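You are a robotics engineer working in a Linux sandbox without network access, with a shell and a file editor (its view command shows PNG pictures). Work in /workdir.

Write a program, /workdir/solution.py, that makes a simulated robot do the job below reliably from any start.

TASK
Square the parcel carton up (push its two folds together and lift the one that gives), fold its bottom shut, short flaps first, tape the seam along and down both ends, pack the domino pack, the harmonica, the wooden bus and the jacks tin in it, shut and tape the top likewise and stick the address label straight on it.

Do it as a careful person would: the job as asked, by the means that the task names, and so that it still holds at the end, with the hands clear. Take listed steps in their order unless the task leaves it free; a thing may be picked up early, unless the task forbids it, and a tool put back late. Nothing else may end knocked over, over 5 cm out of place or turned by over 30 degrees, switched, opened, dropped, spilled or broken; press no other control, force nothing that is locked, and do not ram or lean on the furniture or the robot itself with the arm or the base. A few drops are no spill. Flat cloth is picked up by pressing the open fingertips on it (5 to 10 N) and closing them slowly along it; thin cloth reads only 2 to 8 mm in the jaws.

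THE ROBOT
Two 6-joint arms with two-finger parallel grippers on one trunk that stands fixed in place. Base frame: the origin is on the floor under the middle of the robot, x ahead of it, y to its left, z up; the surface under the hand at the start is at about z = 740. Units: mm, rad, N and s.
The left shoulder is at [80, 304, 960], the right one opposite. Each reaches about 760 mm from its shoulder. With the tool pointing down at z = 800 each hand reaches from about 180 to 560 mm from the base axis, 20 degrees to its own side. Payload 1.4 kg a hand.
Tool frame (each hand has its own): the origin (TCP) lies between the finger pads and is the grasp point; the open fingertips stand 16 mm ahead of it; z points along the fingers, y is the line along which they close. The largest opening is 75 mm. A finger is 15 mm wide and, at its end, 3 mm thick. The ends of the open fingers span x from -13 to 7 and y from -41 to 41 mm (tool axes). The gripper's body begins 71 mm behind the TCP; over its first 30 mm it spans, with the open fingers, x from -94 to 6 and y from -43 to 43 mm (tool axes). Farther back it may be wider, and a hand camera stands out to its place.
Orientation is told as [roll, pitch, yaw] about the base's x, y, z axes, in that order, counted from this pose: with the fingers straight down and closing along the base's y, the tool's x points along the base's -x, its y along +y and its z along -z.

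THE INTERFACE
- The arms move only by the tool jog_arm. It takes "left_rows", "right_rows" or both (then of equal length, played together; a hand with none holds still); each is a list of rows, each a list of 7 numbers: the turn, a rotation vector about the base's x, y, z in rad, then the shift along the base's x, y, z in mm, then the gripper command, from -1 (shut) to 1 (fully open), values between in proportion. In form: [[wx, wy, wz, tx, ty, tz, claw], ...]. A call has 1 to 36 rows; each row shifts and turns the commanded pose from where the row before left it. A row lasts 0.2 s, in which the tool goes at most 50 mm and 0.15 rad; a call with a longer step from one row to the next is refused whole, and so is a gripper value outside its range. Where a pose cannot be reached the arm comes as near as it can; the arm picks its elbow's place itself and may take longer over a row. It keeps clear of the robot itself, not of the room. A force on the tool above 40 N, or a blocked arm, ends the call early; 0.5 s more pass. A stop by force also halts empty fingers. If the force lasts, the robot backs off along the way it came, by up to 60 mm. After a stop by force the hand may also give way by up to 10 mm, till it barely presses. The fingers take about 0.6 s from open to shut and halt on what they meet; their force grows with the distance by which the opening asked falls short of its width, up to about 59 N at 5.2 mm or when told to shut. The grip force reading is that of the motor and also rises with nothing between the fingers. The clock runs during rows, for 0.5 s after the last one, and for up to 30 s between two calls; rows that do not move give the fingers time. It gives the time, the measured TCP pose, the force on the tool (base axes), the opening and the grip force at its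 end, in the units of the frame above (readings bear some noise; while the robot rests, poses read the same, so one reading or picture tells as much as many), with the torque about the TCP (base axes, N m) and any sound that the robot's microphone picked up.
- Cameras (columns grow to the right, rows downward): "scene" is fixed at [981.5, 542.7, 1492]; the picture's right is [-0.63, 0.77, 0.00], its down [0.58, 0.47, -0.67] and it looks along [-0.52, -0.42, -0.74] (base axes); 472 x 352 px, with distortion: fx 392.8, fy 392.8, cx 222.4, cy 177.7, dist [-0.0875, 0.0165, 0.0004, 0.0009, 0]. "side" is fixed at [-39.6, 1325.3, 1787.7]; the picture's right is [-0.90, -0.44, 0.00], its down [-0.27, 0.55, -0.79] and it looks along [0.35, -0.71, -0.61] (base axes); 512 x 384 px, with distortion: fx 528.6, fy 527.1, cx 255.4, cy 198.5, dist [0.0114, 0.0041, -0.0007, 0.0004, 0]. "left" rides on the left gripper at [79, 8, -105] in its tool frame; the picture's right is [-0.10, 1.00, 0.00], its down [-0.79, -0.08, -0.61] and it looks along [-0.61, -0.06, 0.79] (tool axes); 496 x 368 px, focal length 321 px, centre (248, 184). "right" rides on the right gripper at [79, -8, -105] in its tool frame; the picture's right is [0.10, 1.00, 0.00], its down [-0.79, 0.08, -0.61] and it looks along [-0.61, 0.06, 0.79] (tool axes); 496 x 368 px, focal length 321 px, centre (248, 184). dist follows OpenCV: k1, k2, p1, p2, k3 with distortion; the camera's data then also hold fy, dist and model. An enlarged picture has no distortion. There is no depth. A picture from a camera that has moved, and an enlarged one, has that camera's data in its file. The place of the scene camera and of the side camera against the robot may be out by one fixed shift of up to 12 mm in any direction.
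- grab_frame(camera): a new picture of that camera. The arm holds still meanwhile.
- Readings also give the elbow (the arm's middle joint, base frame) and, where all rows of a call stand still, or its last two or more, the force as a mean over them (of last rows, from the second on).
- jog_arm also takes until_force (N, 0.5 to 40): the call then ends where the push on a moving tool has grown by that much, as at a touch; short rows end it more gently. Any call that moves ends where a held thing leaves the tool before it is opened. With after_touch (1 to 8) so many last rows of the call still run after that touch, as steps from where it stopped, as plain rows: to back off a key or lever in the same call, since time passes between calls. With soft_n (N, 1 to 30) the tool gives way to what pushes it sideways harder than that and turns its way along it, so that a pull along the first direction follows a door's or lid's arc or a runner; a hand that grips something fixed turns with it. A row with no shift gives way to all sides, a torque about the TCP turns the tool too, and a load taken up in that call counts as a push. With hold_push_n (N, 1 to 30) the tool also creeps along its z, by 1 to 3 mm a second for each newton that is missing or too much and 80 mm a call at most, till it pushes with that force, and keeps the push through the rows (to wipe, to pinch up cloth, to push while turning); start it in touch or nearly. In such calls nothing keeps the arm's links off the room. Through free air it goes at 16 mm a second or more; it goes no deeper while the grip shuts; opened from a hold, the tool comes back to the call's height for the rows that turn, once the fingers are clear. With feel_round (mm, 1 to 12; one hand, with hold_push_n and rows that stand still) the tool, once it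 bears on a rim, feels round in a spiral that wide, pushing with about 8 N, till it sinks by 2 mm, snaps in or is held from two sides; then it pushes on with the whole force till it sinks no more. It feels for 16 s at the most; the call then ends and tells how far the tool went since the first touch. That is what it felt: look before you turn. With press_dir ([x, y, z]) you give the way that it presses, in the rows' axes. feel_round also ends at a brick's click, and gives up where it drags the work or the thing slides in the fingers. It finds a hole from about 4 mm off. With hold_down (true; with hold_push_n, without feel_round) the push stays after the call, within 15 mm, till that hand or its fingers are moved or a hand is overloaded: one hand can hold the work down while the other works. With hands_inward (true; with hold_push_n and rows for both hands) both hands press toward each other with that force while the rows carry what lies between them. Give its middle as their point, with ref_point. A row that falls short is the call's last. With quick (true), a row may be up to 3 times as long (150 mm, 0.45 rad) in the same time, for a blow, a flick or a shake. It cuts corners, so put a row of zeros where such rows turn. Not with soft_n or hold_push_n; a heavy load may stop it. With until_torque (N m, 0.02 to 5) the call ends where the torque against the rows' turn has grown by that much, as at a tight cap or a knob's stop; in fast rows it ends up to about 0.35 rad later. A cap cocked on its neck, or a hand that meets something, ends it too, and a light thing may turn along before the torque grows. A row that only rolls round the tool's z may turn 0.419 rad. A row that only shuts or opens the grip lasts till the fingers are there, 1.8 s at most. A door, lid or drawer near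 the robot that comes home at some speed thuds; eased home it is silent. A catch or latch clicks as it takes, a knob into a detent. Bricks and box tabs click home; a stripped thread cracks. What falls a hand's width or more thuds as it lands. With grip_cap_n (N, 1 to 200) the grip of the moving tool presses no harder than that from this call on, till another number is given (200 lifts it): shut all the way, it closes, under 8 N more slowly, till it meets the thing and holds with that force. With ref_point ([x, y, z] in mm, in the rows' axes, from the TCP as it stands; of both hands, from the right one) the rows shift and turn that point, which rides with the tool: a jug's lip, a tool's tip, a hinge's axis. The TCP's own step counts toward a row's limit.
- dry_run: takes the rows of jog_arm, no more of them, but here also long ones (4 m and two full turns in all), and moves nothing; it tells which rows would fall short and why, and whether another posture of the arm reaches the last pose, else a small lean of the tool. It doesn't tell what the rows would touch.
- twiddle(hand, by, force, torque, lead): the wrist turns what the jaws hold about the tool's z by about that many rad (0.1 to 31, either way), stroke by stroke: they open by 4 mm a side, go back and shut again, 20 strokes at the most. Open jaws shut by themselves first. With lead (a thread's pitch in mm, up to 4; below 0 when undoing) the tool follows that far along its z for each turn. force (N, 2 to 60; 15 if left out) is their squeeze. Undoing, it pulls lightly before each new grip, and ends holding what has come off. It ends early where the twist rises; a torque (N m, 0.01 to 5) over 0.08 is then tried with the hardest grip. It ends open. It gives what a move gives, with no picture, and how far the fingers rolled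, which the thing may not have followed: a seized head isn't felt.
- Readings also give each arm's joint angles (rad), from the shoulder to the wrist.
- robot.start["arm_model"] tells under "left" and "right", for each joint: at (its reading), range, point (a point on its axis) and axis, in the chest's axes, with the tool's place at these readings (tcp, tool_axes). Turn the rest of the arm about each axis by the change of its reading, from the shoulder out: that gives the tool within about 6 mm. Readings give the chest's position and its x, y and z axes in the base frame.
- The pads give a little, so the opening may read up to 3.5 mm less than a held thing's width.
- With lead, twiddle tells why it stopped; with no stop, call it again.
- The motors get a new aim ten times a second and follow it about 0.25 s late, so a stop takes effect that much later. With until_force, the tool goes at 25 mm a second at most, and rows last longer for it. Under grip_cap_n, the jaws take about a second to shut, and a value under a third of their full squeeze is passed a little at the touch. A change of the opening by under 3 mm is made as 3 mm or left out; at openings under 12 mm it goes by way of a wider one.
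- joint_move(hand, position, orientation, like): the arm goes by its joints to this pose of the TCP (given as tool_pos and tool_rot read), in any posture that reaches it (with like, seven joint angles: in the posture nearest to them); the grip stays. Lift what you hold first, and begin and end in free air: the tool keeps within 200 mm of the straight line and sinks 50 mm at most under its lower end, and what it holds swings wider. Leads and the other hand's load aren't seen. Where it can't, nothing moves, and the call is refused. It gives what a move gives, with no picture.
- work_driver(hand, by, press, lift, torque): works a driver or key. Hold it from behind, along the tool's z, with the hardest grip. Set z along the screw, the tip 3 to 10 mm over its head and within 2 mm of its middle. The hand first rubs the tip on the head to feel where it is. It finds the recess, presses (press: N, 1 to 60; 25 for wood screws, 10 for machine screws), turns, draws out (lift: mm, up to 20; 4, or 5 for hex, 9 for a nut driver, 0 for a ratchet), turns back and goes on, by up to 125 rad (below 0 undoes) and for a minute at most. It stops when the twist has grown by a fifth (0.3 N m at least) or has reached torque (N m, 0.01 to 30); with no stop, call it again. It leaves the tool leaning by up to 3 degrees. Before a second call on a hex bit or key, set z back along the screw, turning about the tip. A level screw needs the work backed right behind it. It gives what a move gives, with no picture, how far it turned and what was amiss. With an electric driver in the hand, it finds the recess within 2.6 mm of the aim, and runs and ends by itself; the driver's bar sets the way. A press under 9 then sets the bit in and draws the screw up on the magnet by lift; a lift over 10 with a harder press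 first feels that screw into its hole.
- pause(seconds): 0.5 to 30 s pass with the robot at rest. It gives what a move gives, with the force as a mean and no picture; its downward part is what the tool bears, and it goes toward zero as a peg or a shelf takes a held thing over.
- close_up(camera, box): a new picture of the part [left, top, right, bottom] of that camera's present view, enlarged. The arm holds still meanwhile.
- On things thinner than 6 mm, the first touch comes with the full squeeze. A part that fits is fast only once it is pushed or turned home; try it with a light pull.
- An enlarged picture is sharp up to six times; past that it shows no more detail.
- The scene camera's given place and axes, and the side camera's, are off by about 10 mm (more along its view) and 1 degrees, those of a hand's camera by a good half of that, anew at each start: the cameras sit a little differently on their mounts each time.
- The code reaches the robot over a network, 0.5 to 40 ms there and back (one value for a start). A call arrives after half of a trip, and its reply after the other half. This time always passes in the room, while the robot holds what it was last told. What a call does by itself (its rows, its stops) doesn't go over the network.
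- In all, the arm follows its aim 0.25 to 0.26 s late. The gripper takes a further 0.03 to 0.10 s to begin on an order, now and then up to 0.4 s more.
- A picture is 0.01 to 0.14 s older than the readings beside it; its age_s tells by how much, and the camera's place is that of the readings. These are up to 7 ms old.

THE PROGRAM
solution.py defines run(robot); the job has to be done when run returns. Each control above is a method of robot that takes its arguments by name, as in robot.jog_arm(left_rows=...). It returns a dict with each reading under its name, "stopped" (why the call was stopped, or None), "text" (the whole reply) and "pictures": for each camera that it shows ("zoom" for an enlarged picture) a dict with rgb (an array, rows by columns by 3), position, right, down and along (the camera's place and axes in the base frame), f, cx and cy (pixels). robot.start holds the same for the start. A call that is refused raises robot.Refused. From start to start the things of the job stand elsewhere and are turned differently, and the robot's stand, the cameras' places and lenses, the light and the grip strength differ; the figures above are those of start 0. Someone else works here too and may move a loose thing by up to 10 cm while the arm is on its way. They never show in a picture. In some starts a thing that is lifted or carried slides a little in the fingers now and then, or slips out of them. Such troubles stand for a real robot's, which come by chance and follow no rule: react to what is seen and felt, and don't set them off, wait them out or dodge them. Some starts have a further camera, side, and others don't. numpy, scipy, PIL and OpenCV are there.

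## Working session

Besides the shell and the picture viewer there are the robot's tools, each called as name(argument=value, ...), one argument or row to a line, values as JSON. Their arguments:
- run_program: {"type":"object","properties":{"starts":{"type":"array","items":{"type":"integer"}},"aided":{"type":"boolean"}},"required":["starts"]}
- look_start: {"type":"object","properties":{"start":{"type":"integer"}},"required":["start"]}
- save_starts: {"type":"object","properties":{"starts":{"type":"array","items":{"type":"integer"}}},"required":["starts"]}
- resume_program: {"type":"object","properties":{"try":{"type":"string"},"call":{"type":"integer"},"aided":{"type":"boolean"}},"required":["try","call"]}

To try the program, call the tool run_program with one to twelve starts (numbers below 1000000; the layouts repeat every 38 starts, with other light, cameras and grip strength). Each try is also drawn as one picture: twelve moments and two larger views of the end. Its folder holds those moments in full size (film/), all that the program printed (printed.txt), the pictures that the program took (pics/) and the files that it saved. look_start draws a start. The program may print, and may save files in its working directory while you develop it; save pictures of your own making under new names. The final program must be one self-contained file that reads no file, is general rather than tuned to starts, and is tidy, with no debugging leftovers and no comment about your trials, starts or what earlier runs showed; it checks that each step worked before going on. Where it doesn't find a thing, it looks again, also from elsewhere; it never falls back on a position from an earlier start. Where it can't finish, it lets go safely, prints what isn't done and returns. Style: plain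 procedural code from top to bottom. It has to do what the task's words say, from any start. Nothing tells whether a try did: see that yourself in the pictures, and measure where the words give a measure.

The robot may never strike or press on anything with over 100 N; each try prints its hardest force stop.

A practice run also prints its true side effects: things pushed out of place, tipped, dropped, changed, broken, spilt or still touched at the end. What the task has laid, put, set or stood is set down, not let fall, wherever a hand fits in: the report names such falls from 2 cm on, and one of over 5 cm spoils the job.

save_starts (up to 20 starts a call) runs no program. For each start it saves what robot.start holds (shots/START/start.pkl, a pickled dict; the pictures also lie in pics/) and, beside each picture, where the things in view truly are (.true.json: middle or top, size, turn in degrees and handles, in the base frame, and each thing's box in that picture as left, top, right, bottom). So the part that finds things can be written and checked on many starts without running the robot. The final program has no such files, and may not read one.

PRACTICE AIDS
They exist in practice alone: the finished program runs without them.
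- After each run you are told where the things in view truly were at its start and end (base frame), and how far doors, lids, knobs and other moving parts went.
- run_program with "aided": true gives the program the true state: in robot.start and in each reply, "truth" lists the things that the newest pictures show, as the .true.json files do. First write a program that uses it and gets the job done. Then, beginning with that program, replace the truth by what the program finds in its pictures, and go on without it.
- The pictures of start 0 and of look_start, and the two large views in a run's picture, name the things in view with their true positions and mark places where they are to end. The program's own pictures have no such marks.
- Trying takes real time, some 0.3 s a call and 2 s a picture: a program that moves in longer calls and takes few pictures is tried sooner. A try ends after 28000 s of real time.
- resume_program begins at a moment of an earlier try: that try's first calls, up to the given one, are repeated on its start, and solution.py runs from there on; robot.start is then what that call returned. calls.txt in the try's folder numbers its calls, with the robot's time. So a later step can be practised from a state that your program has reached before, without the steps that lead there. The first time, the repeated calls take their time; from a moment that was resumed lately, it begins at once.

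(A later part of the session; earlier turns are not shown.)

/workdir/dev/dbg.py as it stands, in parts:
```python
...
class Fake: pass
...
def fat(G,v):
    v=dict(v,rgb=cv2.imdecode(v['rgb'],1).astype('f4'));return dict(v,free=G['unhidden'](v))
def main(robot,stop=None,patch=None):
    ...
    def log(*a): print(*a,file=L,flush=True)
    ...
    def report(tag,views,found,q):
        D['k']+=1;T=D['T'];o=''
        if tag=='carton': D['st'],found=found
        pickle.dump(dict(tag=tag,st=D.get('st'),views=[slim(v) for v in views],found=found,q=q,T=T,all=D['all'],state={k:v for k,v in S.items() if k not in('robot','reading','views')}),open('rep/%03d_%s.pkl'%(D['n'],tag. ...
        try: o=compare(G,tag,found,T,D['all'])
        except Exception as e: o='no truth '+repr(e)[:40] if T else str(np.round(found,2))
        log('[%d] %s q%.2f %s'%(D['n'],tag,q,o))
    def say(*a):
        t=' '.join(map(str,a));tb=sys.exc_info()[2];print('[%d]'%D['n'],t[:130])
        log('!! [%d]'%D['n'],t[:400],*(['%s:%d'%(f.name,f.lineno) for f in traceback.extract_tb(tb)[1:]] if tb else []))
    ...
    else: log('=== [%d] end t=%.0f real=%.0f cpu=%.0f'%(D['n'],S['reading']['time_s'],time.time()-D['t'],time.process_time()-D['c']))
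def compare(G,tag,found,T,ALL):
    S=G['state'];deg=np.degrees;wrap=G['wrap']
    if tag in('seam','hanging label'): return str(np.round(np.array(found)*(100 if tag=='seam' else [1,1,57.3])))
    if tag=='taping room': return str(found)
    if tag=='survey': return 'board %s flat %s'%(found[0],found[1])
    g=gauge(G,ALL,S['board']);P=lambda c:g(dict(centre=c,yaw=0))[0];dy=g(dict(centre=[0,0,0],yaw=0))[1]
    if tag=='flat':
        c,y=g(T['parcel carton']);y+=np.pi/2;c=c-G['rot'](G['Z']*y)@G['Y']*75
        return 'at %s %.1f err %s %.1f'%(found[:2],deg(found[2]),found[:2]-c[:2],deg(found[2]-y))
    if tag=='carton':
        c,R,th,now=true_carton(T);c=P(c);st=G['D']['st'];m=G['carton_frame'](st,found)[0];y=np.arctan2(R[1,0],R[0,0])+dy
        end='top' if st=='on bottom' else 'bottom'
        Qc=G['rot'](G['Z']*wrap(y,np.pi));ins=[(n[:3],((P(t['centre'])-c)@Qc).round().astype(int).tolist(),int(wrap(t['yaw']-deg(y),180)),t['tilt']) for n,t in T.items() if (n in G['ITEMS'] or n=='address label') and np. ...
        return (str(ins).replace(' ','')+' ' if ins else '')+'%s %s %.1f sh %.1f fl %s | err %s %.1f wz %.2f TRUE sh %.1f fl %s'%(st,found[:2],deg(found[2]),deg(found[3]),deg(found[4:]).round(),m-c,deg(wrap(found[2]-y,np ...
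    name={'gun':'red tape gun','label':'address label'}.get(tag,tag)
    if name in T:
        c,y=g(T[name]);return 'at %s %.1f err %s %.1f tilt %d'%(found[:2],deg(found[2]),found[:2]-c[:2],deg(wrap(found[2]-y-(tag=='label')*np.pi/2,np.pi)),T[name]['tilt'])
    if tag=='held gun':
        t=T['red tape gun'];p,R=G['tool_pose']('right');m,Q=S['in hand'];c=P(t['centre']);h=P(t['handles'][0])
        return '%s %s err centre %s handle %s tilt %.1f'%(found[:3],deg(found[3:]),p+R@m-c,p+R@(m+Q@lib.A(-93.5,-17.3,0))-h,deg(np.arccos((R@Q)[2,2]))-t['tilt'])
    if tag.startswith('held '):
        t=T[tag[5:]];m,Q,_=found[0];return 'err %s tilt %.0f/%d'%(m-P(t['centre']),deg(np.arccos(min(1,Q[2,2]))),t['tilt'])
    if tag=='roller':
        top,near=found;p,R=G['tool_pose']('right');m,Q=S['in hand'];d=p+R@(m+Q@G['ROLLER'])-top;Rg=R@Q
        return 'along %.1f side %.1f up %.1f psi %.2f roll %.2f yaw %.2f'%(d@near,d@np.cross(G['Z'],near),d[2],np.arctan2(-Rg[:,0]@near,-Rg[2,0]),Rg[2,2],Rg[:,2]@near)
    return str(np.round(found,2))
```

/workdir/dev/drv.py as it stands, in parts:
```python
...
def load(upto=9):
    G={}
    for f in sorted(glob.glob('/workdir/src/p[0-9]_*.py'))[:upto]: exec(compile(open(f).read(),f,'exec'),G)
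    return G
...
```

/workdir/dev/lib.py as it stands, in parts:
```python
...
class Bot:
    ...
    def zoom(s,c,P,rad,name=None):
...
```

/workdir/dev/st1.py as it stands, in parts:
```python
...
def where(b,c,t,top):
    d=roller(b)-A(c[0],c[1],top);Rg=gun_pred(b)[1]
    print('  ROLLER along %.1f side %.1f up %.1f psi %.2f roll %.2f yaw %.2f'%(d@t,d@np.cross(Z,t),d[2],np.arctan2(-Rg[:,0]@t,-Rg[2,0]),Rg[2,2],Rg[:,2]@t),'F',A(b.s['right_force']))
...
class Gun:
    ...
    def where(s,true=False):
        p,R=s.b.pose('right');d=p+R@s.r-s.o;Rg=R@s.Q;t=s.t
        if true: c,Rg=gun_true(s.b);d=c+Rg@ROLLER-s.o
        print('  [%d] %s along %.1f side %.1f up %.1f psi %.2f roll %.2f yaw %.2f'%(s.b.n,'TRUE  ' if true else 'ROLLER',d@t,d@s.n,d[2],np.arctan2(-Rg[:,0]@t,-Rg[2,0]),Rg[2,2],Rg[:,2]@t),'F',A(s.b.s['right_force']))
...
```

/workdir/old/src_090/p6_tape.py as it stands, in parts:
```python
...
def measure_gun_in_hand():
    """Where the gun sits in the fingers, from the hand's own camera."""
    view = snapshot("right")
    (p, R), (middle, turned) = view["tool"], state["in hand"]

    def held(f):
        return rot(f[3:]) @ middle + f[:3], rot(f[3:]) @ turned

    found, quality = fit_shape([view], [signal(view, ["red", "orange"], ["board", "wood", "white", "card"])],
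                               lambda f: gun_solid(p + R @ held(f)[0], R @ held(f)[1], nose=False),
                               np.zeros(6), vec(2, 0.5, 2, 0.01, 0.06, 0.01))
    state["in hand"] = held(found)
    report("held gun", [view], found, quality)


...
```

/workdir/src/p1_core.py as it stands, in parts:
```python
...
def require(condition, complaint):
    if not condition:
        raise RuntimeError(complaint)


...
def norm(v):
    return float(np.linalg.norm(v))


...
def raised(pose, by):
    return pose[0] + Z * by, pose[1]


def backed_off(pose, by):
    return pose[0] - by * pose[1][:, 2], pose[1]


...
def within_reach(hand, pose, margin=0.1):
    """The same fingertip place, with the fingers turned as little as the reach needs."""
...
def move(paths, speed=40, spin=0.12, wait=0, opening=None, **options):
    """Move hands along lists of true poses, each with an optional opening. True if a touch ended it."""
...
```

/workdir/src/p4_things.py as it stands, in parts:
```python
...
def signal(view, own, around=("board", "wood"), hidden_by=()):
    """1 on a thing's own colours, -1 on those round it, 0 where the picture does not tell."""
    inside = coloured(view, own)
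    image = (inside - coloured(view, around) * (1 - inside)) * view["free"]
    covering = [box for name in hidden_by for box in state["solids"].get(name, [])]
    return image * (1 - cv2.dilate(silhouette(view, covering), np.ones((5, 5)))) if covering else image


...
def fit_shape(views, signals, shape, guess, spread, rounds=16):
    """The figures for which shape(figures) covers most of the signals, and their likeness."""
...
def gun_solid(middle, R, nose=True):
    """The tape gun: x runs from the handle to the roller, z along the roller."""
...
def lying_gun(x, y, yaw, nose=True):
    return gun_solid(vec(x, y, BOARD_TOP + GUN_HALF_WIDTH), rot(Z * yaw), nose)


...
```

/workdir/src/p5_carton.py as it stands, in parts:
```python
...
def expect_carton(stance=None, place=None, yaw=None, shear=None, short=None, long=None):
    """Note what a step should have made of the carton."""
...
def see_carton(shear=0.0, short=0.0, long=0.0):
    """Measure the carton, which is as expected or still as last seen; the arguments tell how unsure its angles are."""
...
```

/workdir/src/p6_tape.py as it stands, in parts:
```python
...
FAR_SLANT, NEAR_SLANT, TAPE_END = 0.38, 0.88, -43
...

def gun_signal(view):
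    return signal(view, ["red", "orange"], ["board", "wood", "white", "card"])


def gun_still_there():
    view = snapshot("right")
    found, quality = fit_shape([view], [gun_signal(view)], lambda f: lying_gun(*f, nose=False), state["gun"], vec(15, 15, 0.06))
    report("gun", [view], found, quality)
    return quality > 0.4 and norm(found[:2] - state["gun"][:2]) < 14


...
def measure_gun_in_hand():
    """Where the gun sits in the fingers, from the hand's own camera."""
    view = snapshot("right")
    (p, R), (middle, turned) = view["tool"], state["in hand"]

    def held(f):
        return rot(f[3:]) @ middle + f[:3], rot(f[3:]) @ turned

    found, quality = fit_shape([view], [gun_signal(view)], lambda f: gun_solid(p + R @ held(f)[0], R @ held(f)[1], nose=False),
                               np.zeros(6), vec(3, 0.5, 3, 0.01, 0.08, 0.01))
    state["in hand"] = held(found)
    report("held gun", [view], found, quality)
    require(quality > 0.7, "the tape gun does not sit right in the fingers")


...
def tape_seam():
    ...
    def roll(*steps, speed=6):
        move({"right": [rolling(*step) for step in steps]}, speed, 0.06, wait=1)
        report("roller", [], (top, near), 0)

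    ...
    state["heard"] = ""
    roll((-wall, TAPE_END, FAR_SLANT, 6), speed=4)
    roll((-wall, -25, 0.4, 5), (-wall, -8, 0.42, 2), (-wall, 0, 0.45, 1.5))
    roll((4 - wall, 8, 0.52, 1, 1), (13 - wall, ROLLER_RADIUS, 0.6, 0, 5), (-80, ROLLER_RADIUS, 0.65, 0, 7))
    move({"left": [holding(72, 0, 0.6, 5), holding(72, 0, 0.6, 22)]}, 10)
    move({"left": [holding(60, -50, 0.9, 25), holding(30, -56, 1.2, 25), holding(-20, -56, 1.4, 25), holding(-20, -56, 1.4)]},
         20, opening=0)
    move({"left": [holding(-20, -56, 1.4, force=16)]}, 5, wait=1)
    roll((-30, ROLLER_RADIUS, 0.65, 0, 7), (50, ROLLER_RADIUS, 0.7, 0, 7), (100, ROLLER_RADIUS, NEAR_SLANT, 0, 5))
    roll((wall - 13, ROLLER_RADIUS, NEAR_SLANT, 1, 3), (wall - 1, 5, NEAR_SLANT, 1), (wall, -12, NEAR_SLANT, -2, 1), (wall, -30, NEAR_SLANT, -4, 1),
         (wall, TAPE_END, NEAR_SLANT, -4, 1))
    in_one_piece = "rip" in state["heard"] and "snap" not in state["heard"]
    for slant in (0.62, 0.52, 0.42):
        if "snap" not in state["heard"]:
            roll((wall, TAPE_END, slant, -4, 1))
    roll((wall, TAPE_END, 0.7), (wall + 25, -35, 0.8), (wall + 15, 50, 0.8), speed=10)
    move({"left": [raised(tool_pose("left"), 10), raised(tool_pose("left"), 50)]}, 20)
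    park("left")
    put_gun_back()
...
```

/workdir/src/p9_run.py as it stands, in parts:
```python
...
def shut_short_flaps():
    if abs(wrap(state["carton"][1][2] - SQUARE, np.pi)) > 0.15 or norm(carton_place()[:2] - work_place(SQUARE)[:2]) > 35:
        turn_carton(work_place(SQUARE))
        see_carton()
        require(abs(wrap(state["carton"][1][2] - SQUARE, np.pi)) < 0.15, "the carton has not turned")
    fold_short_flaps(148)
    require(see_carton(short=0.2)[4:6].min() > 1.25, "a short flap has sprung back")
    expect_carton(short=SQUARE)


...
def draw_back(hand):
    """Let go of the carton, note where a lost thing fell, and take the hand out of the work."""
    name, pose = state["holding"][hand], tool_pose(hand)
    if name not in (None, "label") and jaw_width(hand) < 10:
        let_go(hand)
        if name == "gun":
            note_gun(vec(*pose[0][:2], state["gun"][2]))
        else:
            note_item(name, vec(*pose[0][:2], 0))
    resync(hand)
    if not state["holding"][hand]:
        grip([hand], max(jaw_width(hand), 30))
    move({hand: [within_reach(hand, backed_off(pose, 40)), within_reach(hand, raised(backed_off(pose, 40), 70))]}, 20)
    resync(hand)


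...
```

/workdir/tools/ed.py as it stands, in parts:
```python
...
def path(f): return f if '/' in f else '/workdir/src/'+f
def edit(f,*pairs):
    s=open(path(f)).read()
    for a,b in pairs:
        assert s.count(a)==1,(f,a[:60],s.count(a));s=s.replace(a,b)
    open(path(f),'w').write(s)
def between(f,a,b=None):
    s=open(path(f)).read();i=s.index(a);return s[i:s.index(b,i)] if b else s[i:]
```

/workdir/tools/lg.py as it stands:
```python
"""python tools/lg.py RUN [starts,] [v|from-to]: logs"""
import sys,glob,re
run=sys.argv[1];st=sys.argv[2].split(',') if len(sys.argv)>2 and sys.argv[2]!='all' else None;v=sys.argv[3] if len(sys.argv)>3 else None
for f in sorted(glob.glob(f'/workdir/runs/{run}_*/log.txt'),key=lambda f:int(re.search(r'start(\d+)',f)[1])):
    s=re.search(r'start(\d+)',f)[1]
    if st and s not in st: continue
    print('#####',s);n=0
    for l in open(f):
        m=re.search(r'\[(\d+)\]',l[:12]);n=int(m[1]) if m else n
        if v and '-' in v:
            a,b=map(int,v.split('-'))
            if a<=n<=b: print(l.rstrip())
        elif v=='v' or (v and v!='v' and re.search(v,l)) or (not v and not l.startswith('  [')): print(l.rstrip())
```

View /workdir/v/a.png

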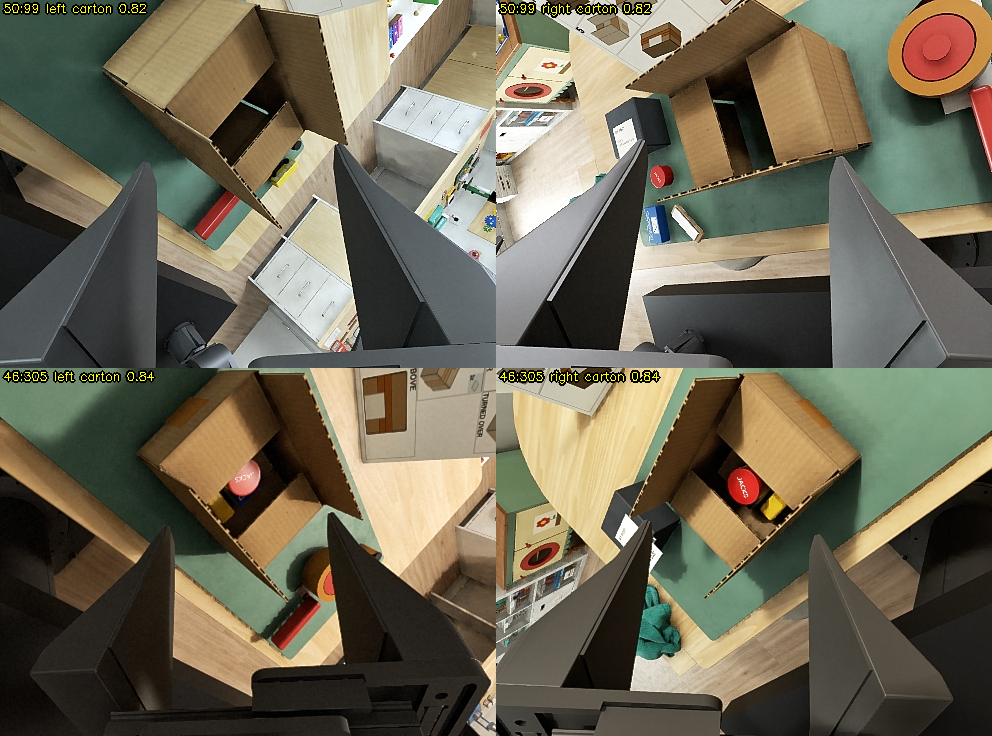

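```bash
cd /workdir; python3 tools/lg.py 091 all 'gun q' | grep -v held | cut -c1-120 | awk '/#####/{printf "\n%s: ",$2;next}{printf "%s%s ",$1,$3}'; echo; python3 tools/lg.py 091 67 'gun q|!!' | cut -c1-170 | head -12
```

```text
40: 
45: [129]q0.80 [133]q0.56 [181]q0.81 [185]q0.56 [233]q0.82 [237]q0.55 
46: [143]q0.82 [147]q0.60 
50: 
52: [152]q0.90 [155]q0.70 [186]q0.82 [189]q0.71 [231]q0.81 [234]q0.73 
67: [136]q0.84 [140]q0.33 [143]q0.84 [146]q0.30 [149]q0.83 [152]q0.29 [155]q0.84 [158]q0.32 [175]q0.83 [179]q0.31 [183]q0.85 [187]q0.37 [190]q0.86 [193]q0.32 [196]q0.86 [199]q0.33 [216]q0.84 [220]q0.30 [223]q0.85 [226]q0.33 [229]q0.84 [232]q0.32 [235]q0.85 [238]q0.36 
71: [126]q0.93 [130]q0.23 [134]q0.91 [138]q0.23 [142]q0.91 [146]q0.23 [150]q0.91 [154]q0.19 [170]q0.92 [174]q0.22 [178]q0.90 [181]q0.25 [184]q0.93 [187]q0.26 [191]q0.92 [195]q0.22 [218]q0.92 [222]q0.25 [226]q0.92 [230]q0.23 [234]q0.92 [238]q0.25 [242]q0.92 [246]q0.25 
72: [147]q0.85 [151]q0.70 [173]q0.86 [177]q0.73 [218]q0.83 [222]q0.70 
##### 67
[136] gun q0.84 at [ 387.8 -373.2] 1.7 err [3.1 0.4] -0.2 tilt 0
[140] gun q0.33 at [ 394.5 -372.8] 1.7 err [9.8 0.8] -0.1 tilt 0
[143] gun q0.84 at [ 388.9 -372.5] 1.5 err [4.3 1.2] -0.3 tilt 0
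[146] gun q0.30 at [ 394.8 -371.9] 1.7 err [10.2  1.8] -0.1 tilt 0
[149] gun q0.83 at [ 389.2 -372.5] 1.5 err [4.5 1.2] -0.3 tilt 0
[152] gun q0.29 at [ 395.7 -371.1] 1.9 err [11.   2.6] 0.0 tilt 0
[155] gun q0.84 at [ 389.2 -373. ] 1.4 err [4.5 0.6] -0.5 tilt 0
[158] gun q0.32 at [ 394.  -371.3] 1.9 err [9.3 2.3] 0.0 tilt 0
!! [159] Could not tape the bottom: the tape gun cannot be taken tape:112 tape_seam:144 take_gun:64
[175] gun q0.83 at [ 387.3 -373. ] 1.8 err [2.7 0.6] -0.0 tilt 0
[179] gun q0.31 at [ 393.7 -372.9] 1.7 err [9.  0.8] -0.1 tilt 0
```

```bash
cd /workdir; python3 tools/ov.py 3 0.66 091_67:140 091_71:130 091_52:155; cat > /tmp/s.py <<'E'
import sys;sys.path.insert(0,'/workdir/dev');sys.path.insert(0,'/workdir/tools')
from dbg import *
G=load();ims=[]
for f in ('091_start67/rep/140_gun','091_start71/rep/130_gun','091_start52/rep/155_gun'):
    R=pickle.load(open('/workdir/runs/'+f+'.pkl','rb'));G['state'].update(R['state']);v=fat(G,R['views'][0])
    s=G['gun_signal'](v);ims.append(cv2.resize(np.dstack([(s*127+127).astype('u1')]*3),None,fx=.66,fy=.66))
a=cv2.imread('/workdir/v/a.png');b=np.hstack(ims);cv2.imwrite('/workdir/v/a.png',np.vstack([a[:,:b.shape[1]],b[:,:a.shape[1]]]))
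E
python3 /tmp/s.py
```

```text
(no output)
```

View /workdir/v/a.png

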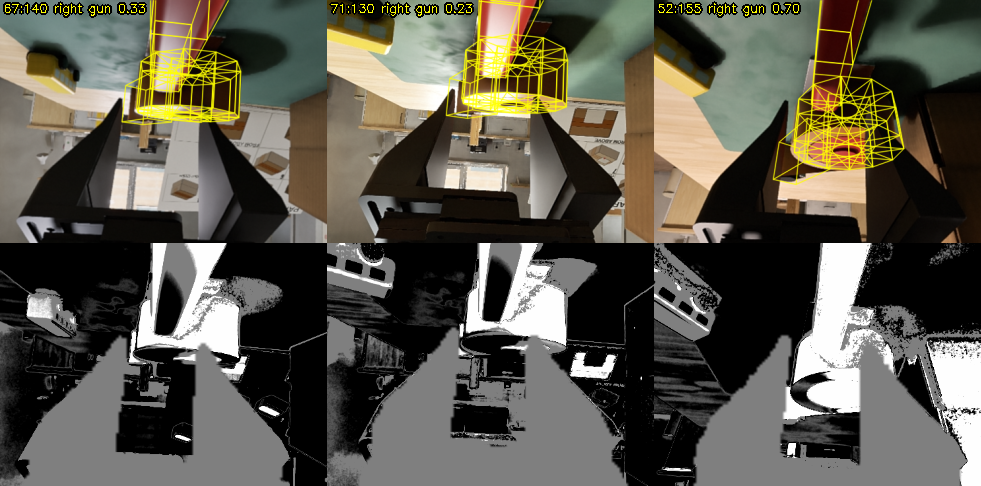

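```bash
cd /workdir; cat > dev/t_gun.py <<'E'
import sys;sys.path.insert(0,'/workdir/dev')
from dbg import *
G=load();S=G['state'];vec=G['vec'];np.set_printoptions(precision=2,suppress=True,linewidth=150)
SIG={'old':G['gun_signal'],'board':lambda v:G['signal'](v,['red','orange'],['board'])}
rng=np.random.default_rng(0)
F=[f for g in('090','091') for f in sorted(glob.glob(f'/workdir/runs/{g}_*/rep/*_gun.pkl')) if 'held' not in f]
seen={}
for f in F:
    R=pickle.load(open(f,'rb'));S.update(R['state']);v=fat(G,R['views'][0])
    if v['tool'][0][2]>840: continue
    k=f.split('/')[3];seen[k]=seen.get(k,0)+1
    if seen[k]>1: continue
    for n,sg in SIG.items():
        s=sg(v);g0=S['gun'];out=[]
        for d in (0,20,20,20,30,30,30,50,50,50,80,80,80):
            a=rng.uniform(0,6.28);g=g0+vec(d*np.cos(a),d*np.sin(a),0)
            fd,q=G['fit_shape']([v],[s],lambda f:G['lying_gun'](*f,nose=False),g,vec(15,15,.06))
            out.append('%.2f/%d'%(q,np.linalg.norm(fd[:2]-g[:2])))
        print(k[4:],n,*out)
E
OMP_NUM_THREADS=1 timeout 550 python3 dev/t_gun.py; grep -h 'held gun' runs/09[01]_*/log.txt runs/08[5-9]_*/log.txt | awk '{print $4}' | sort | head -8 | tr '\n' ' '
```

```text
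start45 old 0.56/4 0.56/24 0.56/19 0.56/18 0.56/25 0.56/26 0.56/29 0.56/46 0.56/51 0.56/46 0.11/35 0.56/78 0.51/57
start45 board 0.63/4 0.63/16 0.63/22 0.63/15 0.63/31 0.63/34 0.63/33 0.63/48 0.63/50 0.63/47 0.63/78 0.63/79 0.63/84
start46 old 0.60/3 0.60/15 0.59/16 0.59/16 0.59/27 0.59/31 0.61/27 0.59/46 0.59/48 0.60/52 0.59/78 0.59/79 0.60/76
start46 board 0.66/2 0.66/20 0.66/22 0.65/19 0.66/32 0.66/32 0.66/27 0.66/51 0.65/49 0.65/50 0.08/132 0.08/140 -0.44/101
start52 old 0.70/3 0.70/22 0.70/17 0.70/20 0.70/26 0.70/32 0.70/29 0.70/52 0.70/46 0.70/49 0.71/76 0.70/78 0.69/79
start52 board 0.77/0 0.79/18 0.77/20 0.79/22 0.79/25 0.79/33 0.79/26 0.77/49 0.79/45 0.77/48 0.76/77 0.78/82 0.79/75
start67 old 0.33/6 0.33/26 0.33/21 0.33/26 0.33/36 0.33/29 0.33/35 0.33/51 0.33/52 0.36/56 0.36/21 0.00/220 0.43/75
start67 board 0.52/1 0.52/19 0.52/18 0.52/19 0.52/29 0.52/31 0.52/28 0.52/48 0.52/47 0.52/50 0.00/138 0.08/119 0.52/68
start71 old 0.23/4 0.23/16 0.23/18 0.23/21 0.34/56 0.23/26 0.23/25 0.34/38 0.23/46 0.34/39 -0.60/362 0.23/77 0.35/65
start71 board 0.50/4 0.50/19 0.50/24 0.50/21 0.50/29 0.50/32 0.50/25 0.50/53 0.50/53 0.50/50 0.17/208 0.49/35 0.21/245
start72 old 0.70/1 0.70/20 0.70/18 0.70/20 0.70/31 0.70/30 0.70/28 0.70/49 0.70/49 0.70/51 0.70/79 0.70/79 0.68/66
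start72 board 0.73/5 0.73/18 0.73/22 0.73/24 0.73/29 0.73/28 0.73/29 0.73/54 0.73/49 0.73/55 0.73/75 0.13/263 0.36/73
q0.85 q0.85 q0.85 q0.86 q0.86 q0.87 q0.87 q0.87 
```

```bash
cd /workdir; python3 tools/lg.py 091 67 159-174 | cut -c1-200; python3 tools/lg.py 091 67 128-135 | cut -c1-200
```

```text
##### 67
  [159] r r [ 355. -391.  842.] F[-0.  0. -2.] w54.4
!! [159] Could not tape the bottom: the tape gun cannot be taken tape:112 tape_seam:144 take_gun:64
  [160] l l [ 367. -120.  914.] F[ 0. -0. 19.] w74.2
  [161] l l [310. -72. 976.] F[-0.  2. -2.] w74.5
  [162] r r [ 355. -391.  842.] F[-0. -0. -1.] w54.4
  [163] r r [ 324. -393.  941.] F[ 0.  0. -2.] w54.4
  [164] l l [ 349.  389. 1046.] F[ 2. -0.  1.] w74.5
  [165] l l [ 348.  388. 1046.] F[1. 0. 1.] w74.5
  [166] r r [ 348. -390. 1052.] F[-1.  0. -2.] w54.4
  [167] lr l [ 350.   50. 1137.] F[ 0. -1.  2.] w74.5 r [ 355. -251. 1147.] F[ 1.  0. -0.] w74.5
[169] carton q0.62 on flaps [390.7 -71. ] -0.9 sh 88.9 fl [92. 92. 53. 54.] | err [ 4.2 -0.5  0.2] 1.0 wz -1.00 TRUE sh 88.7 fl [93, 93, 53, 53]
  [170] r r [ 345. -388. 1050.] F[ 2. -1.  1.] w74.5
  [171] l l [ 322.  -70. 1007.] F[-1.  2. -1.] w74.5
  [172] l l [329. -83. 934.] F[-2.  1.  7.] w74.5
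  [173] l l [322. -74. 915.] F[ 1.  0. 18.] w74.5
  [174] r r [ 357. -362.  930.] F[ 0. -0.  0.] w74.5
##### 67
[129] carton q0.84 on flaps [ 433.3 -102.8] 11.2 sh 90.0 fl [90. 90. 56. 51.] | err [2.4 0.9 0.2] -1.1 wz -1.00 TRUE sh 87.5 fl [93, 93, 52, 52]
=== [129] tape the bottom  t=371 real=480 cpu=29
  [130] r r [ 346. -389. 1052.] F[-2. -0. -2.] w74.5
  [131] l l [ 365. -113. 1011.] F[-1.  3. -2.] w74.5
  [132] l l [ 364. -118. 1010.] F[-1.  2. -1.] w74.5
  [133] l l [ 371. -127.  933.] F[-1.  0.  7.] w74.5
  [134] l l [ 367. -121.  914.] F[-1. -0. 18.] w74.2
  [135] r r [ 354. -365.  928.] F[ 0.  1. -0.] w74.5
```

```bash
cd /workdir; python3 tools/lg.py 091 45 122-172 | grep -v '^  \[1[23][0-9]\]' | cut -c1-190
```

```text
##### 45
[122] carton q0.83 on flaps [396.7 -13.3] 16.1 sh 90.0 fl [90. 90. 49. 51.] | err [-0.5  1.6  0.2] -0.8 wz -1.00 TRUE sh 87.4 fl [92, 94, 52, 52]
=== [122] tape the bottom  t=343 real=429 cpu=27
[129] gun q0.80 at [ 486.7 -198. ] 2.3 err [-2.4  2.7] -0.6 tilt 0
[133] gun q0.56 at [ 488.8 -202. ] 1.1 err [-0.3 -1.3] -1.8 tilt 0
[139] held gun q0.96 [-9.7  1.2  2.9] [-0.2 -4.6  1.2] err centre [ 11.6 -10.2  -2. ] handle [ 9.9 -2.9 -1.8] tilt -3.9
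  [140] r r [ 489.   33. 1063.] F[-5. -1. -6.] w21.8
[141] held gun q0.96 [-0.2  0.4 -0. ] [-0.6 -0.2  0.1] err centre [ 11.4 -10.1  -2.5] handle [ 9.1 -2.3 -2.4] tilt -3.8
  [142] r r [ 487.   33. 1062.] F[-5. -1. -6.] w21.8
  [143] r r [ 482.   32. 1062.] F[-4. -0. -6.] w21.8
  [144] r r [ 471.   31. 1063.] F[11.  4. -0.] w21.8
[144] roller q0.00 along -122.1 side -4.1 up -42.7 psi 0.37 roll -0.02 yaw 0.02
  [145] r r [ 458.   27. 1101.] F[ 6.  2. -1.] w21.8  heard: rip
[145] roller q0.00 along -122.4 side -1.9 up -1.2 psi 0.44 roll -0.00 yaw 0.00
  [146] r r [ 377.    3. 1093.] F[2. 0. 5.] w21.8  heard: rip, rip
[146] roller q0.00 along -73.3 side -2.1 up 4.5 psi 0.64 roll -0.00 yaw -0.02
  [147] l l [334. -34. 941.] F[-0.  0. -1.] w75.0
  [148] l l [401.  43. 922.] F[-2.  2.  3.] w0.0
  [149] l l [398.  47. 912.] F[-1.  5. 21.] w0.0
  [150] r r [ 184.  -51. 1074.] F[1. 1. 4.] w21.8  heard: rip, rip, rip
  [151] r r [ 160.  -64. 1046.] F[ 0. -0. -4.] w21.8  heard: snap
[151] roller q0.00 along 143.8 side 7.8 up -35.4 psi 0.70 roll 0.03 yaw -0.01
  [152] r r [ 155.  -63. 1018.] F[-1.  0. -3.] w21.8
[152] roller q0.00 along 119.2 side 5.4 up -42.5 psi 0.89 roll 0.03 yaw 0.00
  [153] r r [ 143.  -63. 1117.] F[ 0.  1. -5.] w21.8
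[153] roller q0.00 along 149.6 side -4.8 up 41.3 psi 0.76 roll -0.00 yaw -0.02
  [154] l l [400.  47. 960.] F[-0. -1. -2.] w0.0
  [155] l l [ 335.  390. 1042.] F[ 0. -0. -1.] w0.0
  [156] r r [ 426. -180.  889.] F[-1.  1. -3.] w21.8
  [157] r r [ 421. -217.  810.] F[-2. -0. -4.] w21.8
  [158] r r [ 446. -218.  774.] F[-0.  0. -1.] w21.8
  [159] r r [ 446. -219.  775.] F[ 2.  1. -4.] w21.8
  [160] r r [ 451. -216.  764.] F[-4. -1.  3.] w21.8
  [161] r r [ 447. -217.  760.] F[-0.  1.  1.] w54.9
  [162] r r [ 445. -219.  836.] F[ 0.  1. -2.] w54.9
  [163] lr l [ 338.  187. 1131.] F[-1. -0. -2.] w74.5 r [ 358. -153. 1116.] F[ 0. -0. -1.] w74.8
  [164] lr l [ 322.  148. 1148.] F[ 1. -1.  1.] w74.5 r [ 328. -160. 1152.] F[ 2. -0. -1.] w74.8
[166] carton q0.81 on flaps [396.2 -11.8] 16.9 sh 90.0 fl [90. 90. 77. 78.] | err [0.  1.6 0.1] -0.6 wz -1.00 TRUE sh 87.4 fl [92, 94, 90, 90]
[166] seam q-0.77 [-77. -20.  44.  77.]
!! [166] Could not tape the bottom: the seam is not taped from end to end tape:114 require:24
  [167] l l [ 322.  148. 1148.] F[ 1. -1.  1.] w74.5
  [168] l l [ 302.  156. 1252.] F[ 1.  1. -2.] w74.5
  [169] r r [ 328. -160. 1152.] F[ 1. -0. -0.] w74.8
  [170] r r [ 309. -169. 1255.] F[ 1. -1. -2.] w74.8
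  [171] l l [ 332.  390. 1046.] F[ 1. -0.  0.] w74.5
  [172] r r [ 338. -381. 1047.] F[-0.  0. -1.] w74.8
```

```bash
cd /workdir; RAW=1 python3 tools/ov.py 2 1 091_45:166; python3 tools/lg.py 091 46 'roller|snap|seam q' | cut -c1-120 | head -12;  python3 tools/lg.py 091 72 'roller|snap|seam q' | cut -c1-120 | tail -10
```

```text
##### 46
[158] roller q0.00 along -114.7 side -7.1 up -41.9 psi 0.34 roll -0.03 yaw 0.01
[159] roller q0.00 along -116.0 side -1.0 up -3.0 psi 0.41 roll -0.00 yaw 0.01
[160] roller q0.00 along -71.2 side 1.7 up 2.0 psi 0.60 roll 0.00 yaw 0.01
[165] roller q0.00 along 107.1 side 2.8 up 3.3 psi 0.83 roll -0.00 yaw 0.01
[166] roller q0.00 along 125.8 side -0.3 up -40.9 psi 0.86 roll 0.00 yaw -0.01
  [167] r r [ 212. -126. 1044.] F[-7. -3. -4.] w21.8  heard: rip, snap
[167] roller q0.00 along 127.9 side -0.2 up -43.2 psi 0.61 roll 0.00 yaw -0.01
[168] roller q0.00 along 138.7 side -0.1 up 52.6 psi 0.80 roll 0.00 yaw -0.01
[181] seam q0.17 [77. 17. 68. 77.]
[197] roller q0.00 along 131.5 side 1.4 up -51.6 psi 0.60 roll 0.01 yaw -0.01
[233] roller q0.00 along -122.1 side -1.6 up -41.6 psi 0.37 roll -0.01 yaw 0.01
[234] roller q0.00 along -120.0 side -2.3 up -0.0 psi 0.43 roll -0.00 yaw 0.01
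[235] roller q0.00 along -69.4 side -0.0 up 4.4 psi 0.61 roll -0.00 yaw 0.00
[240] roller q0.00 along 109.1 side 0.3 up 4.1 psi 0.83 roll -0.00 yaw 0.01
[241] roller q0.00 along 122.7 side 3.7 up -38.9 psi 0.88 roll 0.01 yaw -0.00
  [242] r r [ 226. -124. 1047.] F[-6. -2. -5.] w21.9  heard: rip, snap
[242] roller q0.00 along 124.4 side -0.9 up -37.2 psi 0.62 roll -0.00 yaw -0.01
[243] roller q0.00 along 139.9 side 0.2 up 55.5 psi 0.80 roll 0.00 yaw -0.01
[256] seam q0.22 [78. 22. 63. 78.]
```

View /workdir/v/a.png

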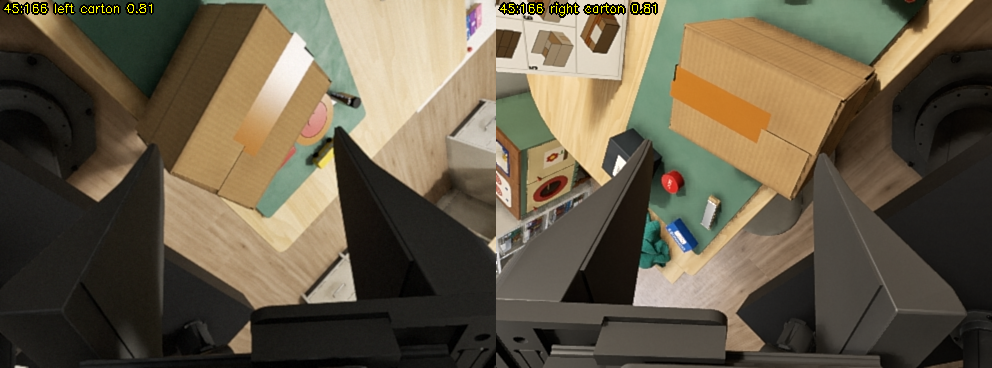

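```bash
cd /workdir; sed -n '149,152p' runs/091_start45/calls.txt | cut -c1-260; ls runs/091_start45 runs/091_start45/film
```

```text
149 423.7 s jog_arm
150 431.4 s jog_arm
151 432.8 s jog_arm
152 436.5 s jog_arm
runs/091_start45:
calls.txt
ck
film
film.png
log.txt
pics
printed.txt
rep
solution.py

runs/091_start45/film:
00_0s.png
01_28s.png
02_53s.png
03_104s.png
04_138s.png
05_181s.png
06_244s.png
07_318s.png
08_402s.png
09_561s.png
10_694s.png
11_819s.png
```

```bash
cd /workdir; cat tools/ed.py; python3 - <<'E'
import sys;sys.path.insert(0,'/workdir/tools')
from ed import *
edit('/workdir/src/p9_run.py',
('''    require(see_carton(short=0.2)[4:6].min() > 1.25, "a short flap has sprung back")
    expect_carton(short=SQUARE)
''','''    require(see_carton(short=0.2)[4:6].min() > 0.4, "a short flap still stands up")
    expect_carton(shear=SQUARE, short=SQUARE)
    state["seen"] = state["carton"]
'''),
('''    move({hand: [within_reach(hand, backed_off(pose, 40)), within_reach(hand, raised(backed_off(pose, 40), 70))]}, 20)
''','''    first = backed_off(pose, 40) if state["carton"][0] == "lying" else raised(pose, 55)
    move({hand: [within_reach(hand, first), within_reach(hand, raised(backed_off(pose, 40), 70))]}, 20)
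'''))
edit('/workdir/src/p6_tape.py',
('''    return signal(view, ["red", "orange"], ["board", "wood", "white", "card"])
''','''    """The signal for the gun, in which a gleam amid its colours does not count against it."""
    image = signal(view, ["red", "orange"], ["board", "wood", "white", "card"])
    amid = cv2.morphologyEx(cv2.medianBlur((image > 0.5).astype(np.uint8), 5), cv2.MORPH_CLOSE, np.ones((61, 61)))
    return np.where(amid, np.maximum(image, 0), image)
'''),('quality > 0.4 and norm','quality > 0.25 and norm'),('require(quality > 0.7, "the tape gun does','require(quality > 0.5, "the tape gun does'))
edit('/workdir/dev/dbg.py',("        log('[%d] %s q%.2f %s'%(D['n'],tag,q,o))\n","""        log('[%d] %s q%.2f %s'%(D['n'],tag,q,o))
        if tag=='roller' and G.get('ZOOM'): zoom(robot,G,found[0]+found[1]*G['ZOOM'],D['n'])
"""),("def compare(","""def zoom(robot,G,p,n,half=130):
    for cam in('scene','side'):
        try:
            if cam not in G.setdefault('CAMS',{}): G['CAMS'][cam]=robot.grab_frame(camera=cam)['pictures'][cam]
            c=G['CAMS'][cam];d=p-np.array(c['position']);z=d@c['along'];u=c['cx']+c['f']*(d@c['right'])/z;v=c['cy']+c['f']*(d@c['down'])/z;h=c['f']*half/z
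            r=robot.close_up(camera=cam,box=[int(u-h),int(v-h*.75),int(u+h),int(v+h*.75)]);cv2.imwrite('z_%s_%03d.png'%(cam,n),r['pictures']['zoom']['rgb'][...,::-1])
        except robot.Refused: pass
def compare("""))
E
sed -i "s/^SIG=.*/SIG={'new':G['gun_signal']}/" dev/t_gun.py; OMP_NUM_THREADS=1 timeout 550 python3 dev/t_gun.py | cut -c1-100
cat > /tmp/h.py <<'E'
import sys;sys.path.insert(0,'/workdir/dev')
from dbg import *
G=load();S=G['state'];vec=G['vec'];rot=G['rot'];np.set_printoptions(precision=2,suppress=True,linewidth=150)
old=lambda v:G['signal'](v,["red","orange"],["board","wood","white","card"])
for f in sorted(glob.glob('/workdir/runs/09[01]_*/rep/*_held_gun.pkl'))[::3]:
    R=pickle.load(open(f,'rb'));S.update(R['state']);v=fat(G,R['views'][0]);(p,Q),(m,t)=v['tool'],S['in hand'];o=[]
    for sg in(old,G['gun_signal']):
        fd,q=G['fit_shape']([v],[sg(v)],lambda f:G['gun_solid'](p+Q@(rot(f[3:])@m+f[:3]),Q@rot(f[3:])@t,nose=False),np.zeros(6),vec(3,.5,3,.01,.08,.01))
        o.append((round(q,2),rot(fd[3:])@(m+t@G['ROLLER'])+fd[:3]))
    print(f[14:34],o[0][0],o[1][0],o[1][1]-o[0][1])
E
OMP_NUM_THREADS=1 timeout 300 python3 /tmp/h.py
```

```text
"""helpers for editing src parts from a script"""
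def path(f): return f if '/' in f else '/workdir/src/'+f
def edit(f,*pairs):
    s=open(path(f)).read()
    for a,b in pairs:
        assert s.count(a)==1,(f,a[:60],s.count(a));s=s.replace(a,b)
    open(path(f),'w').write(s)
def between(f,a,b=None):
    s=open(path(f)).read();i=s.index(a);return s[i:s.index(b,i)] if b else s[i:]
start45 new 0.62/4 0.62/24 0.62/19 0.62/18 0.62/25 0.62/26 0.62/29 0.62/46 0.62/50 0.62/46 -0.14/105
start46 new 0.65/2 0.65/17 0.65/22 0.65/17 0.65/29 0.65/32 0.65/31 0.65/49 0.65/51 0.65/48 0.65/77 0
start52 new 0.76/2 0.76/22 0.76/20 0.76/19 0.76/30 0.76/27 0.76/30 0.76/51 0.76/47 0.76/47 0.76/77 0
start67 new 0.47/5 0.47/24 0.47/22 0.47/24 0.47/33 0.47/34 0.47/26 0.47/49 0.47/53 0.47/44 0.00/212 
start71 new 0.39/5 0.40/24 0.39/21 0.39/24 0.39/27 0.39/28 0.39/34 0.40/54 0.39/49 0.39/50 0.37/18 0
start72 new 0.74/1 0.74/20 0.74/19 0.73/20 0.74/30 0.73/28 0.74/29 0.73/48 0.74/49 0.74/49 0.73/78 0
090_start0/rep/147_h 0.92 0.93 [-0.62 -1.24 -1.01]
090_start0/rep/360_h 0.92 0.92 [ 4.28 -0.52  3.88]
090_start34/rep/142_ 0.97 0.97 [0.26 0.61 0.33]
090_start8/rep/147_h 0.93 0.93 [ 0.34 -1.47 -0.12]
091_start45/rep/139_ 0.96 0.96 [-0.03 -0.05 -0.11]
091_start45/rep/193_ 0.95 0.94 [0.95 1.11 0.14]
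091_start46/rep/153_ 0.94 0.93 [ 0.57 -0.96  0.17]
091_start52/rep/163_ 0.91 0.84 [15.74 -1.33  2.04]
091_start72/rep/183_ 0.92 0.89 [-4.55  0.33 -6.  ]
091_start72/rep/230_ 0.92 0.79 [-4.82  7.95 -7.72]
```

```bash
cd /workdir; python3 - <<'E'
import sys;sys.path.insert(0,'/workdir/tools')
from ed import *
edit('p6_tape.py',(between('p6_tape.py','def gun_signal','def gun_still_there'),''),
('''    found, quality = fit_shape([view], [gun_signal(view)], lambda f: lying_gun(*f, nose=False), state["gun"], vec(15, 15, 0.06))
''','''    found, quality = fit_shape([view], [signal(view, ["red", "orange"], ["board"])], lambda f: lying_gun(*f, nose=False),
                               state["gun"], vec(15, 15, 0.06))
'''),
('''    found, quality = fit_shape([view], [gun_signal(view)], lambda f: gun_solid(p + R @ held(f)[0], R @ held(f)[1], nose=False),
                               np.zeros(6), vec(3, 0.5, 3, 0.01, 0.08, 0.01))
''','''    found, quality = fit_shape([view], [signal(view, ["red", "orange"], ["board", "wood", "white", "card"])],
                               lambda f: gun_solid(p + R @ held(f)[0], R @ held(f)[1], nose=False),
                               np.zeros(6), vec(3, 0.5, 3, 0.01, 0.08, 0.01))
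'''),
('''    roll((-30, ROLLER_RADIUS, 0.65, 0, 7), (50, ROLLER_RADIUS, 0.7, 0, 7), (100, ROLLER_RADIUS, NEAR_SLANT, 0, 5))
    roll((wall - 13, ROLLER_RADIUS, NEAR_SLANT, 1, 3), (wall - 1, 5, NEAR_SLANT, 1), (wall, -12, NEAR_SLANT, -2, 1), (wall, -30, NEAR_SLANT, -4, 1),
''','''    roll((-30, ROLLER_RADIUS, 0.65, 0, 7), (50, ROLLER_RADIUS, 0.7, 0, 7))
    roll((75, ROLLER_RADIUS, 0.79, 0, 6))
    roll((90, ROLLER_RADIUS, 0.84, 0, 5.4))
    roll((95, ROLLER_RADIUS, NEAR_SLANT, 0, 3))
    roll((wall - 13, ROLLER_RADIUS, NEAR_SLANT, 1, 1))
    roll((wall - 1, 5, NEAR_SLANT, 1))
    roll((wall, -12, NEAR_SLANT, -2, 1), (wall, -30, NEAR_SLANT, -4, 1),
'''))
E
cat > solution.py <<'E'
import sys;sys.path.insert(0,'/workdir/dev')
import dbg
def run(robot): dbg.main(robot,stop='turn the carton over',patch=lambda G:G.update(ZOOM=70))
E
```

```text
(no output)
```

resume_program(
  try="091_start45",
  call=122,
  aided=true,
)

```text
start 45: the program ran to its end; ended at 602 s after 120 calls; force stops 0; side effects: none; picture: runs/092_start45/film.png
truly, at the start (base frame, mm): parcel carton middle [490.0, 146.0, 751.0], turned -100.0 degrees; domino pack middle [393.0, 511.0, 763.0], turned -15.0 degrees; parcel carton inside top [451.0, 153.0, 827.0], turned -100.0 degrees; harmonica middle [372.0, 359.0, 759.0], turned 104.0 degrees; wooden bus middle [542.0, -334.0, 764.0], turned 3.0 degrees; jacks tin middle [494.0, 369.0, 763.0], turned -81.0 degrees; address label middle [572.0, 405.0, 824.0], turned -89.0 degrees; parcel carton back bottom flap middle [380.0, 14.0, 760.0], turned to 0.0 degrees (shut 90.0, open 0.0); parcel carton back wall middle [462.0, -1.0, 760.0], turned to 178.0 degrees (shut 90.0, open 0.0); parcel carton front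 bottom flap middle [407.0, 161.0, 751.0], turned to 0.0 degrees (shut 90.0, open 0.0); parcel carton left bottom flap middle [417.0, 195.0, 757.0], turned to 0.0 degrees (shut 90.0, open 0.0); packing board middle [507.0, 94.0, 744.0], turned -89.0 degrees; parcel carton back top flap middle [545.0, -16.0, 760.0], turned to 0.0 degrees (shut 90.0, open 0.0); parcel carton left wall middle [496.0, 181.0, 757.0], turned to 2.0 degrees (shut 90.0, open 0.0); red tape gun middle [494.0, -207.0, 778.0], turned 3.0 degrees; parcel carton front top flap middle [572.0, 131.0, 751.0], turned to 0.0 degrees (shut 90.0, open 0.0)
truly, at the end (base frame, mm): parcel carton middle [614.0, -15.0, 870.0], turned -127.0 degrees; domino pack middle [394.0, 511.0, 763.0], turned -15.0 degrees; parcel carton inside top [675.0, -62.0, 910.0], turned -127.0 degrees; harmonica middle [372.0, 359.0, 759.0], turned 104.0 degrees; wooden bus middle [542.0, -334.0, 764.0], turned 3.0 degrees; jacks tin middle [494.0, 369.0, 763.0], turned -81.0 degrees; address label middle [572.0, 405.0, 824.0], turned -89.0 degrees; parcel carton right bottom flap middle [629.0, -124.0, 910.0], turned to 93.5 degrees (shut 90.0, open 0.0); parcel carton front bottom flap middle [638.0, -34.0, 939.0], turned to 53.3 degrees (shut 90.0, open 0.0); parcel carton right wall middle [605.0, -153.0, 870.0], turned to 87.4 degrees (shut 90.0, open 0.0); parcel carton back bottom flap middle [710.0, -97.0, 942.0], turned to 47.1 degrees (shut 90.0, open 0.0); parcel carton left bottom flap middle [716.0, -5.0, 911.0], turned to 92.2 degrees (shut 90.0, open 0.0); parcel carton back wall middle [732.0, -114.0, 870.0], turned to 92.6 degrees (shut 90.0, open 0.0); parcel carton right top flap middle [605.0, -153.0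, 791.0], turned to 0.0 degrees (shut 90.0, open 0.0); red tape gun middle [497.0, -202.0, 778.0], turned 1.0 degrees; parcel carton left wall middle [741.0, 24.0, 870.0], turned to 87.4 degrees (shut 90.0, open 0.0)
truly, parts that move: parcel carton back bottom flap turns from 90 (shut) to 0 (open) degrees: 0 at the start, -5.7 to 90.4 on the way, 47.1 at the end; parcel carton back wall turns from 90 (shut) to 0 (open) degrees: 178 at the start, 48.7 to 178 on the way, 92.6 at the end; parcel carton front bottom flap turns from 90 (shut) to 0 (open) degrees: 0 at the start, -0.4 to 90.4 on the way, 53.3 at the end; parcel carton left bottom flap turns from 90 (shut) to 0 (open) degrees: 0 at the start, -1.5 to 154.4 on the way, 92.2 at the end; parcel carton back top flap turns from 90 (shut) to 0 (open) degrees: 0 at the start, -2.9 to 4 on the way, 1.3 at the end; parcel carton left wall turns from 90 (shut) to 0 (open) degrees: 2 at the start, 2 to 131.3 on the way, 87.4 at the end; parcel carton front top flap turns from 90 (shut) to 0 (open) degrees: 0 at the start, -0.9 to 6.5 on the way, -0.8 at the end; parcel carton left top flap turns from 90 (shut) to 0 (open) degrees: 0 at the start, 0 to 0 on the way, 0 at the end
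[176] Could not tape the bottom: the seam is not taped from end to end
[189] Could not tape the bottom: the left hand cannot reach [520. -23. 956.]
[201] Could not tape the bottom: the left hand cannot reach [520. -23. 956.]
FAILED tape the bottom
```

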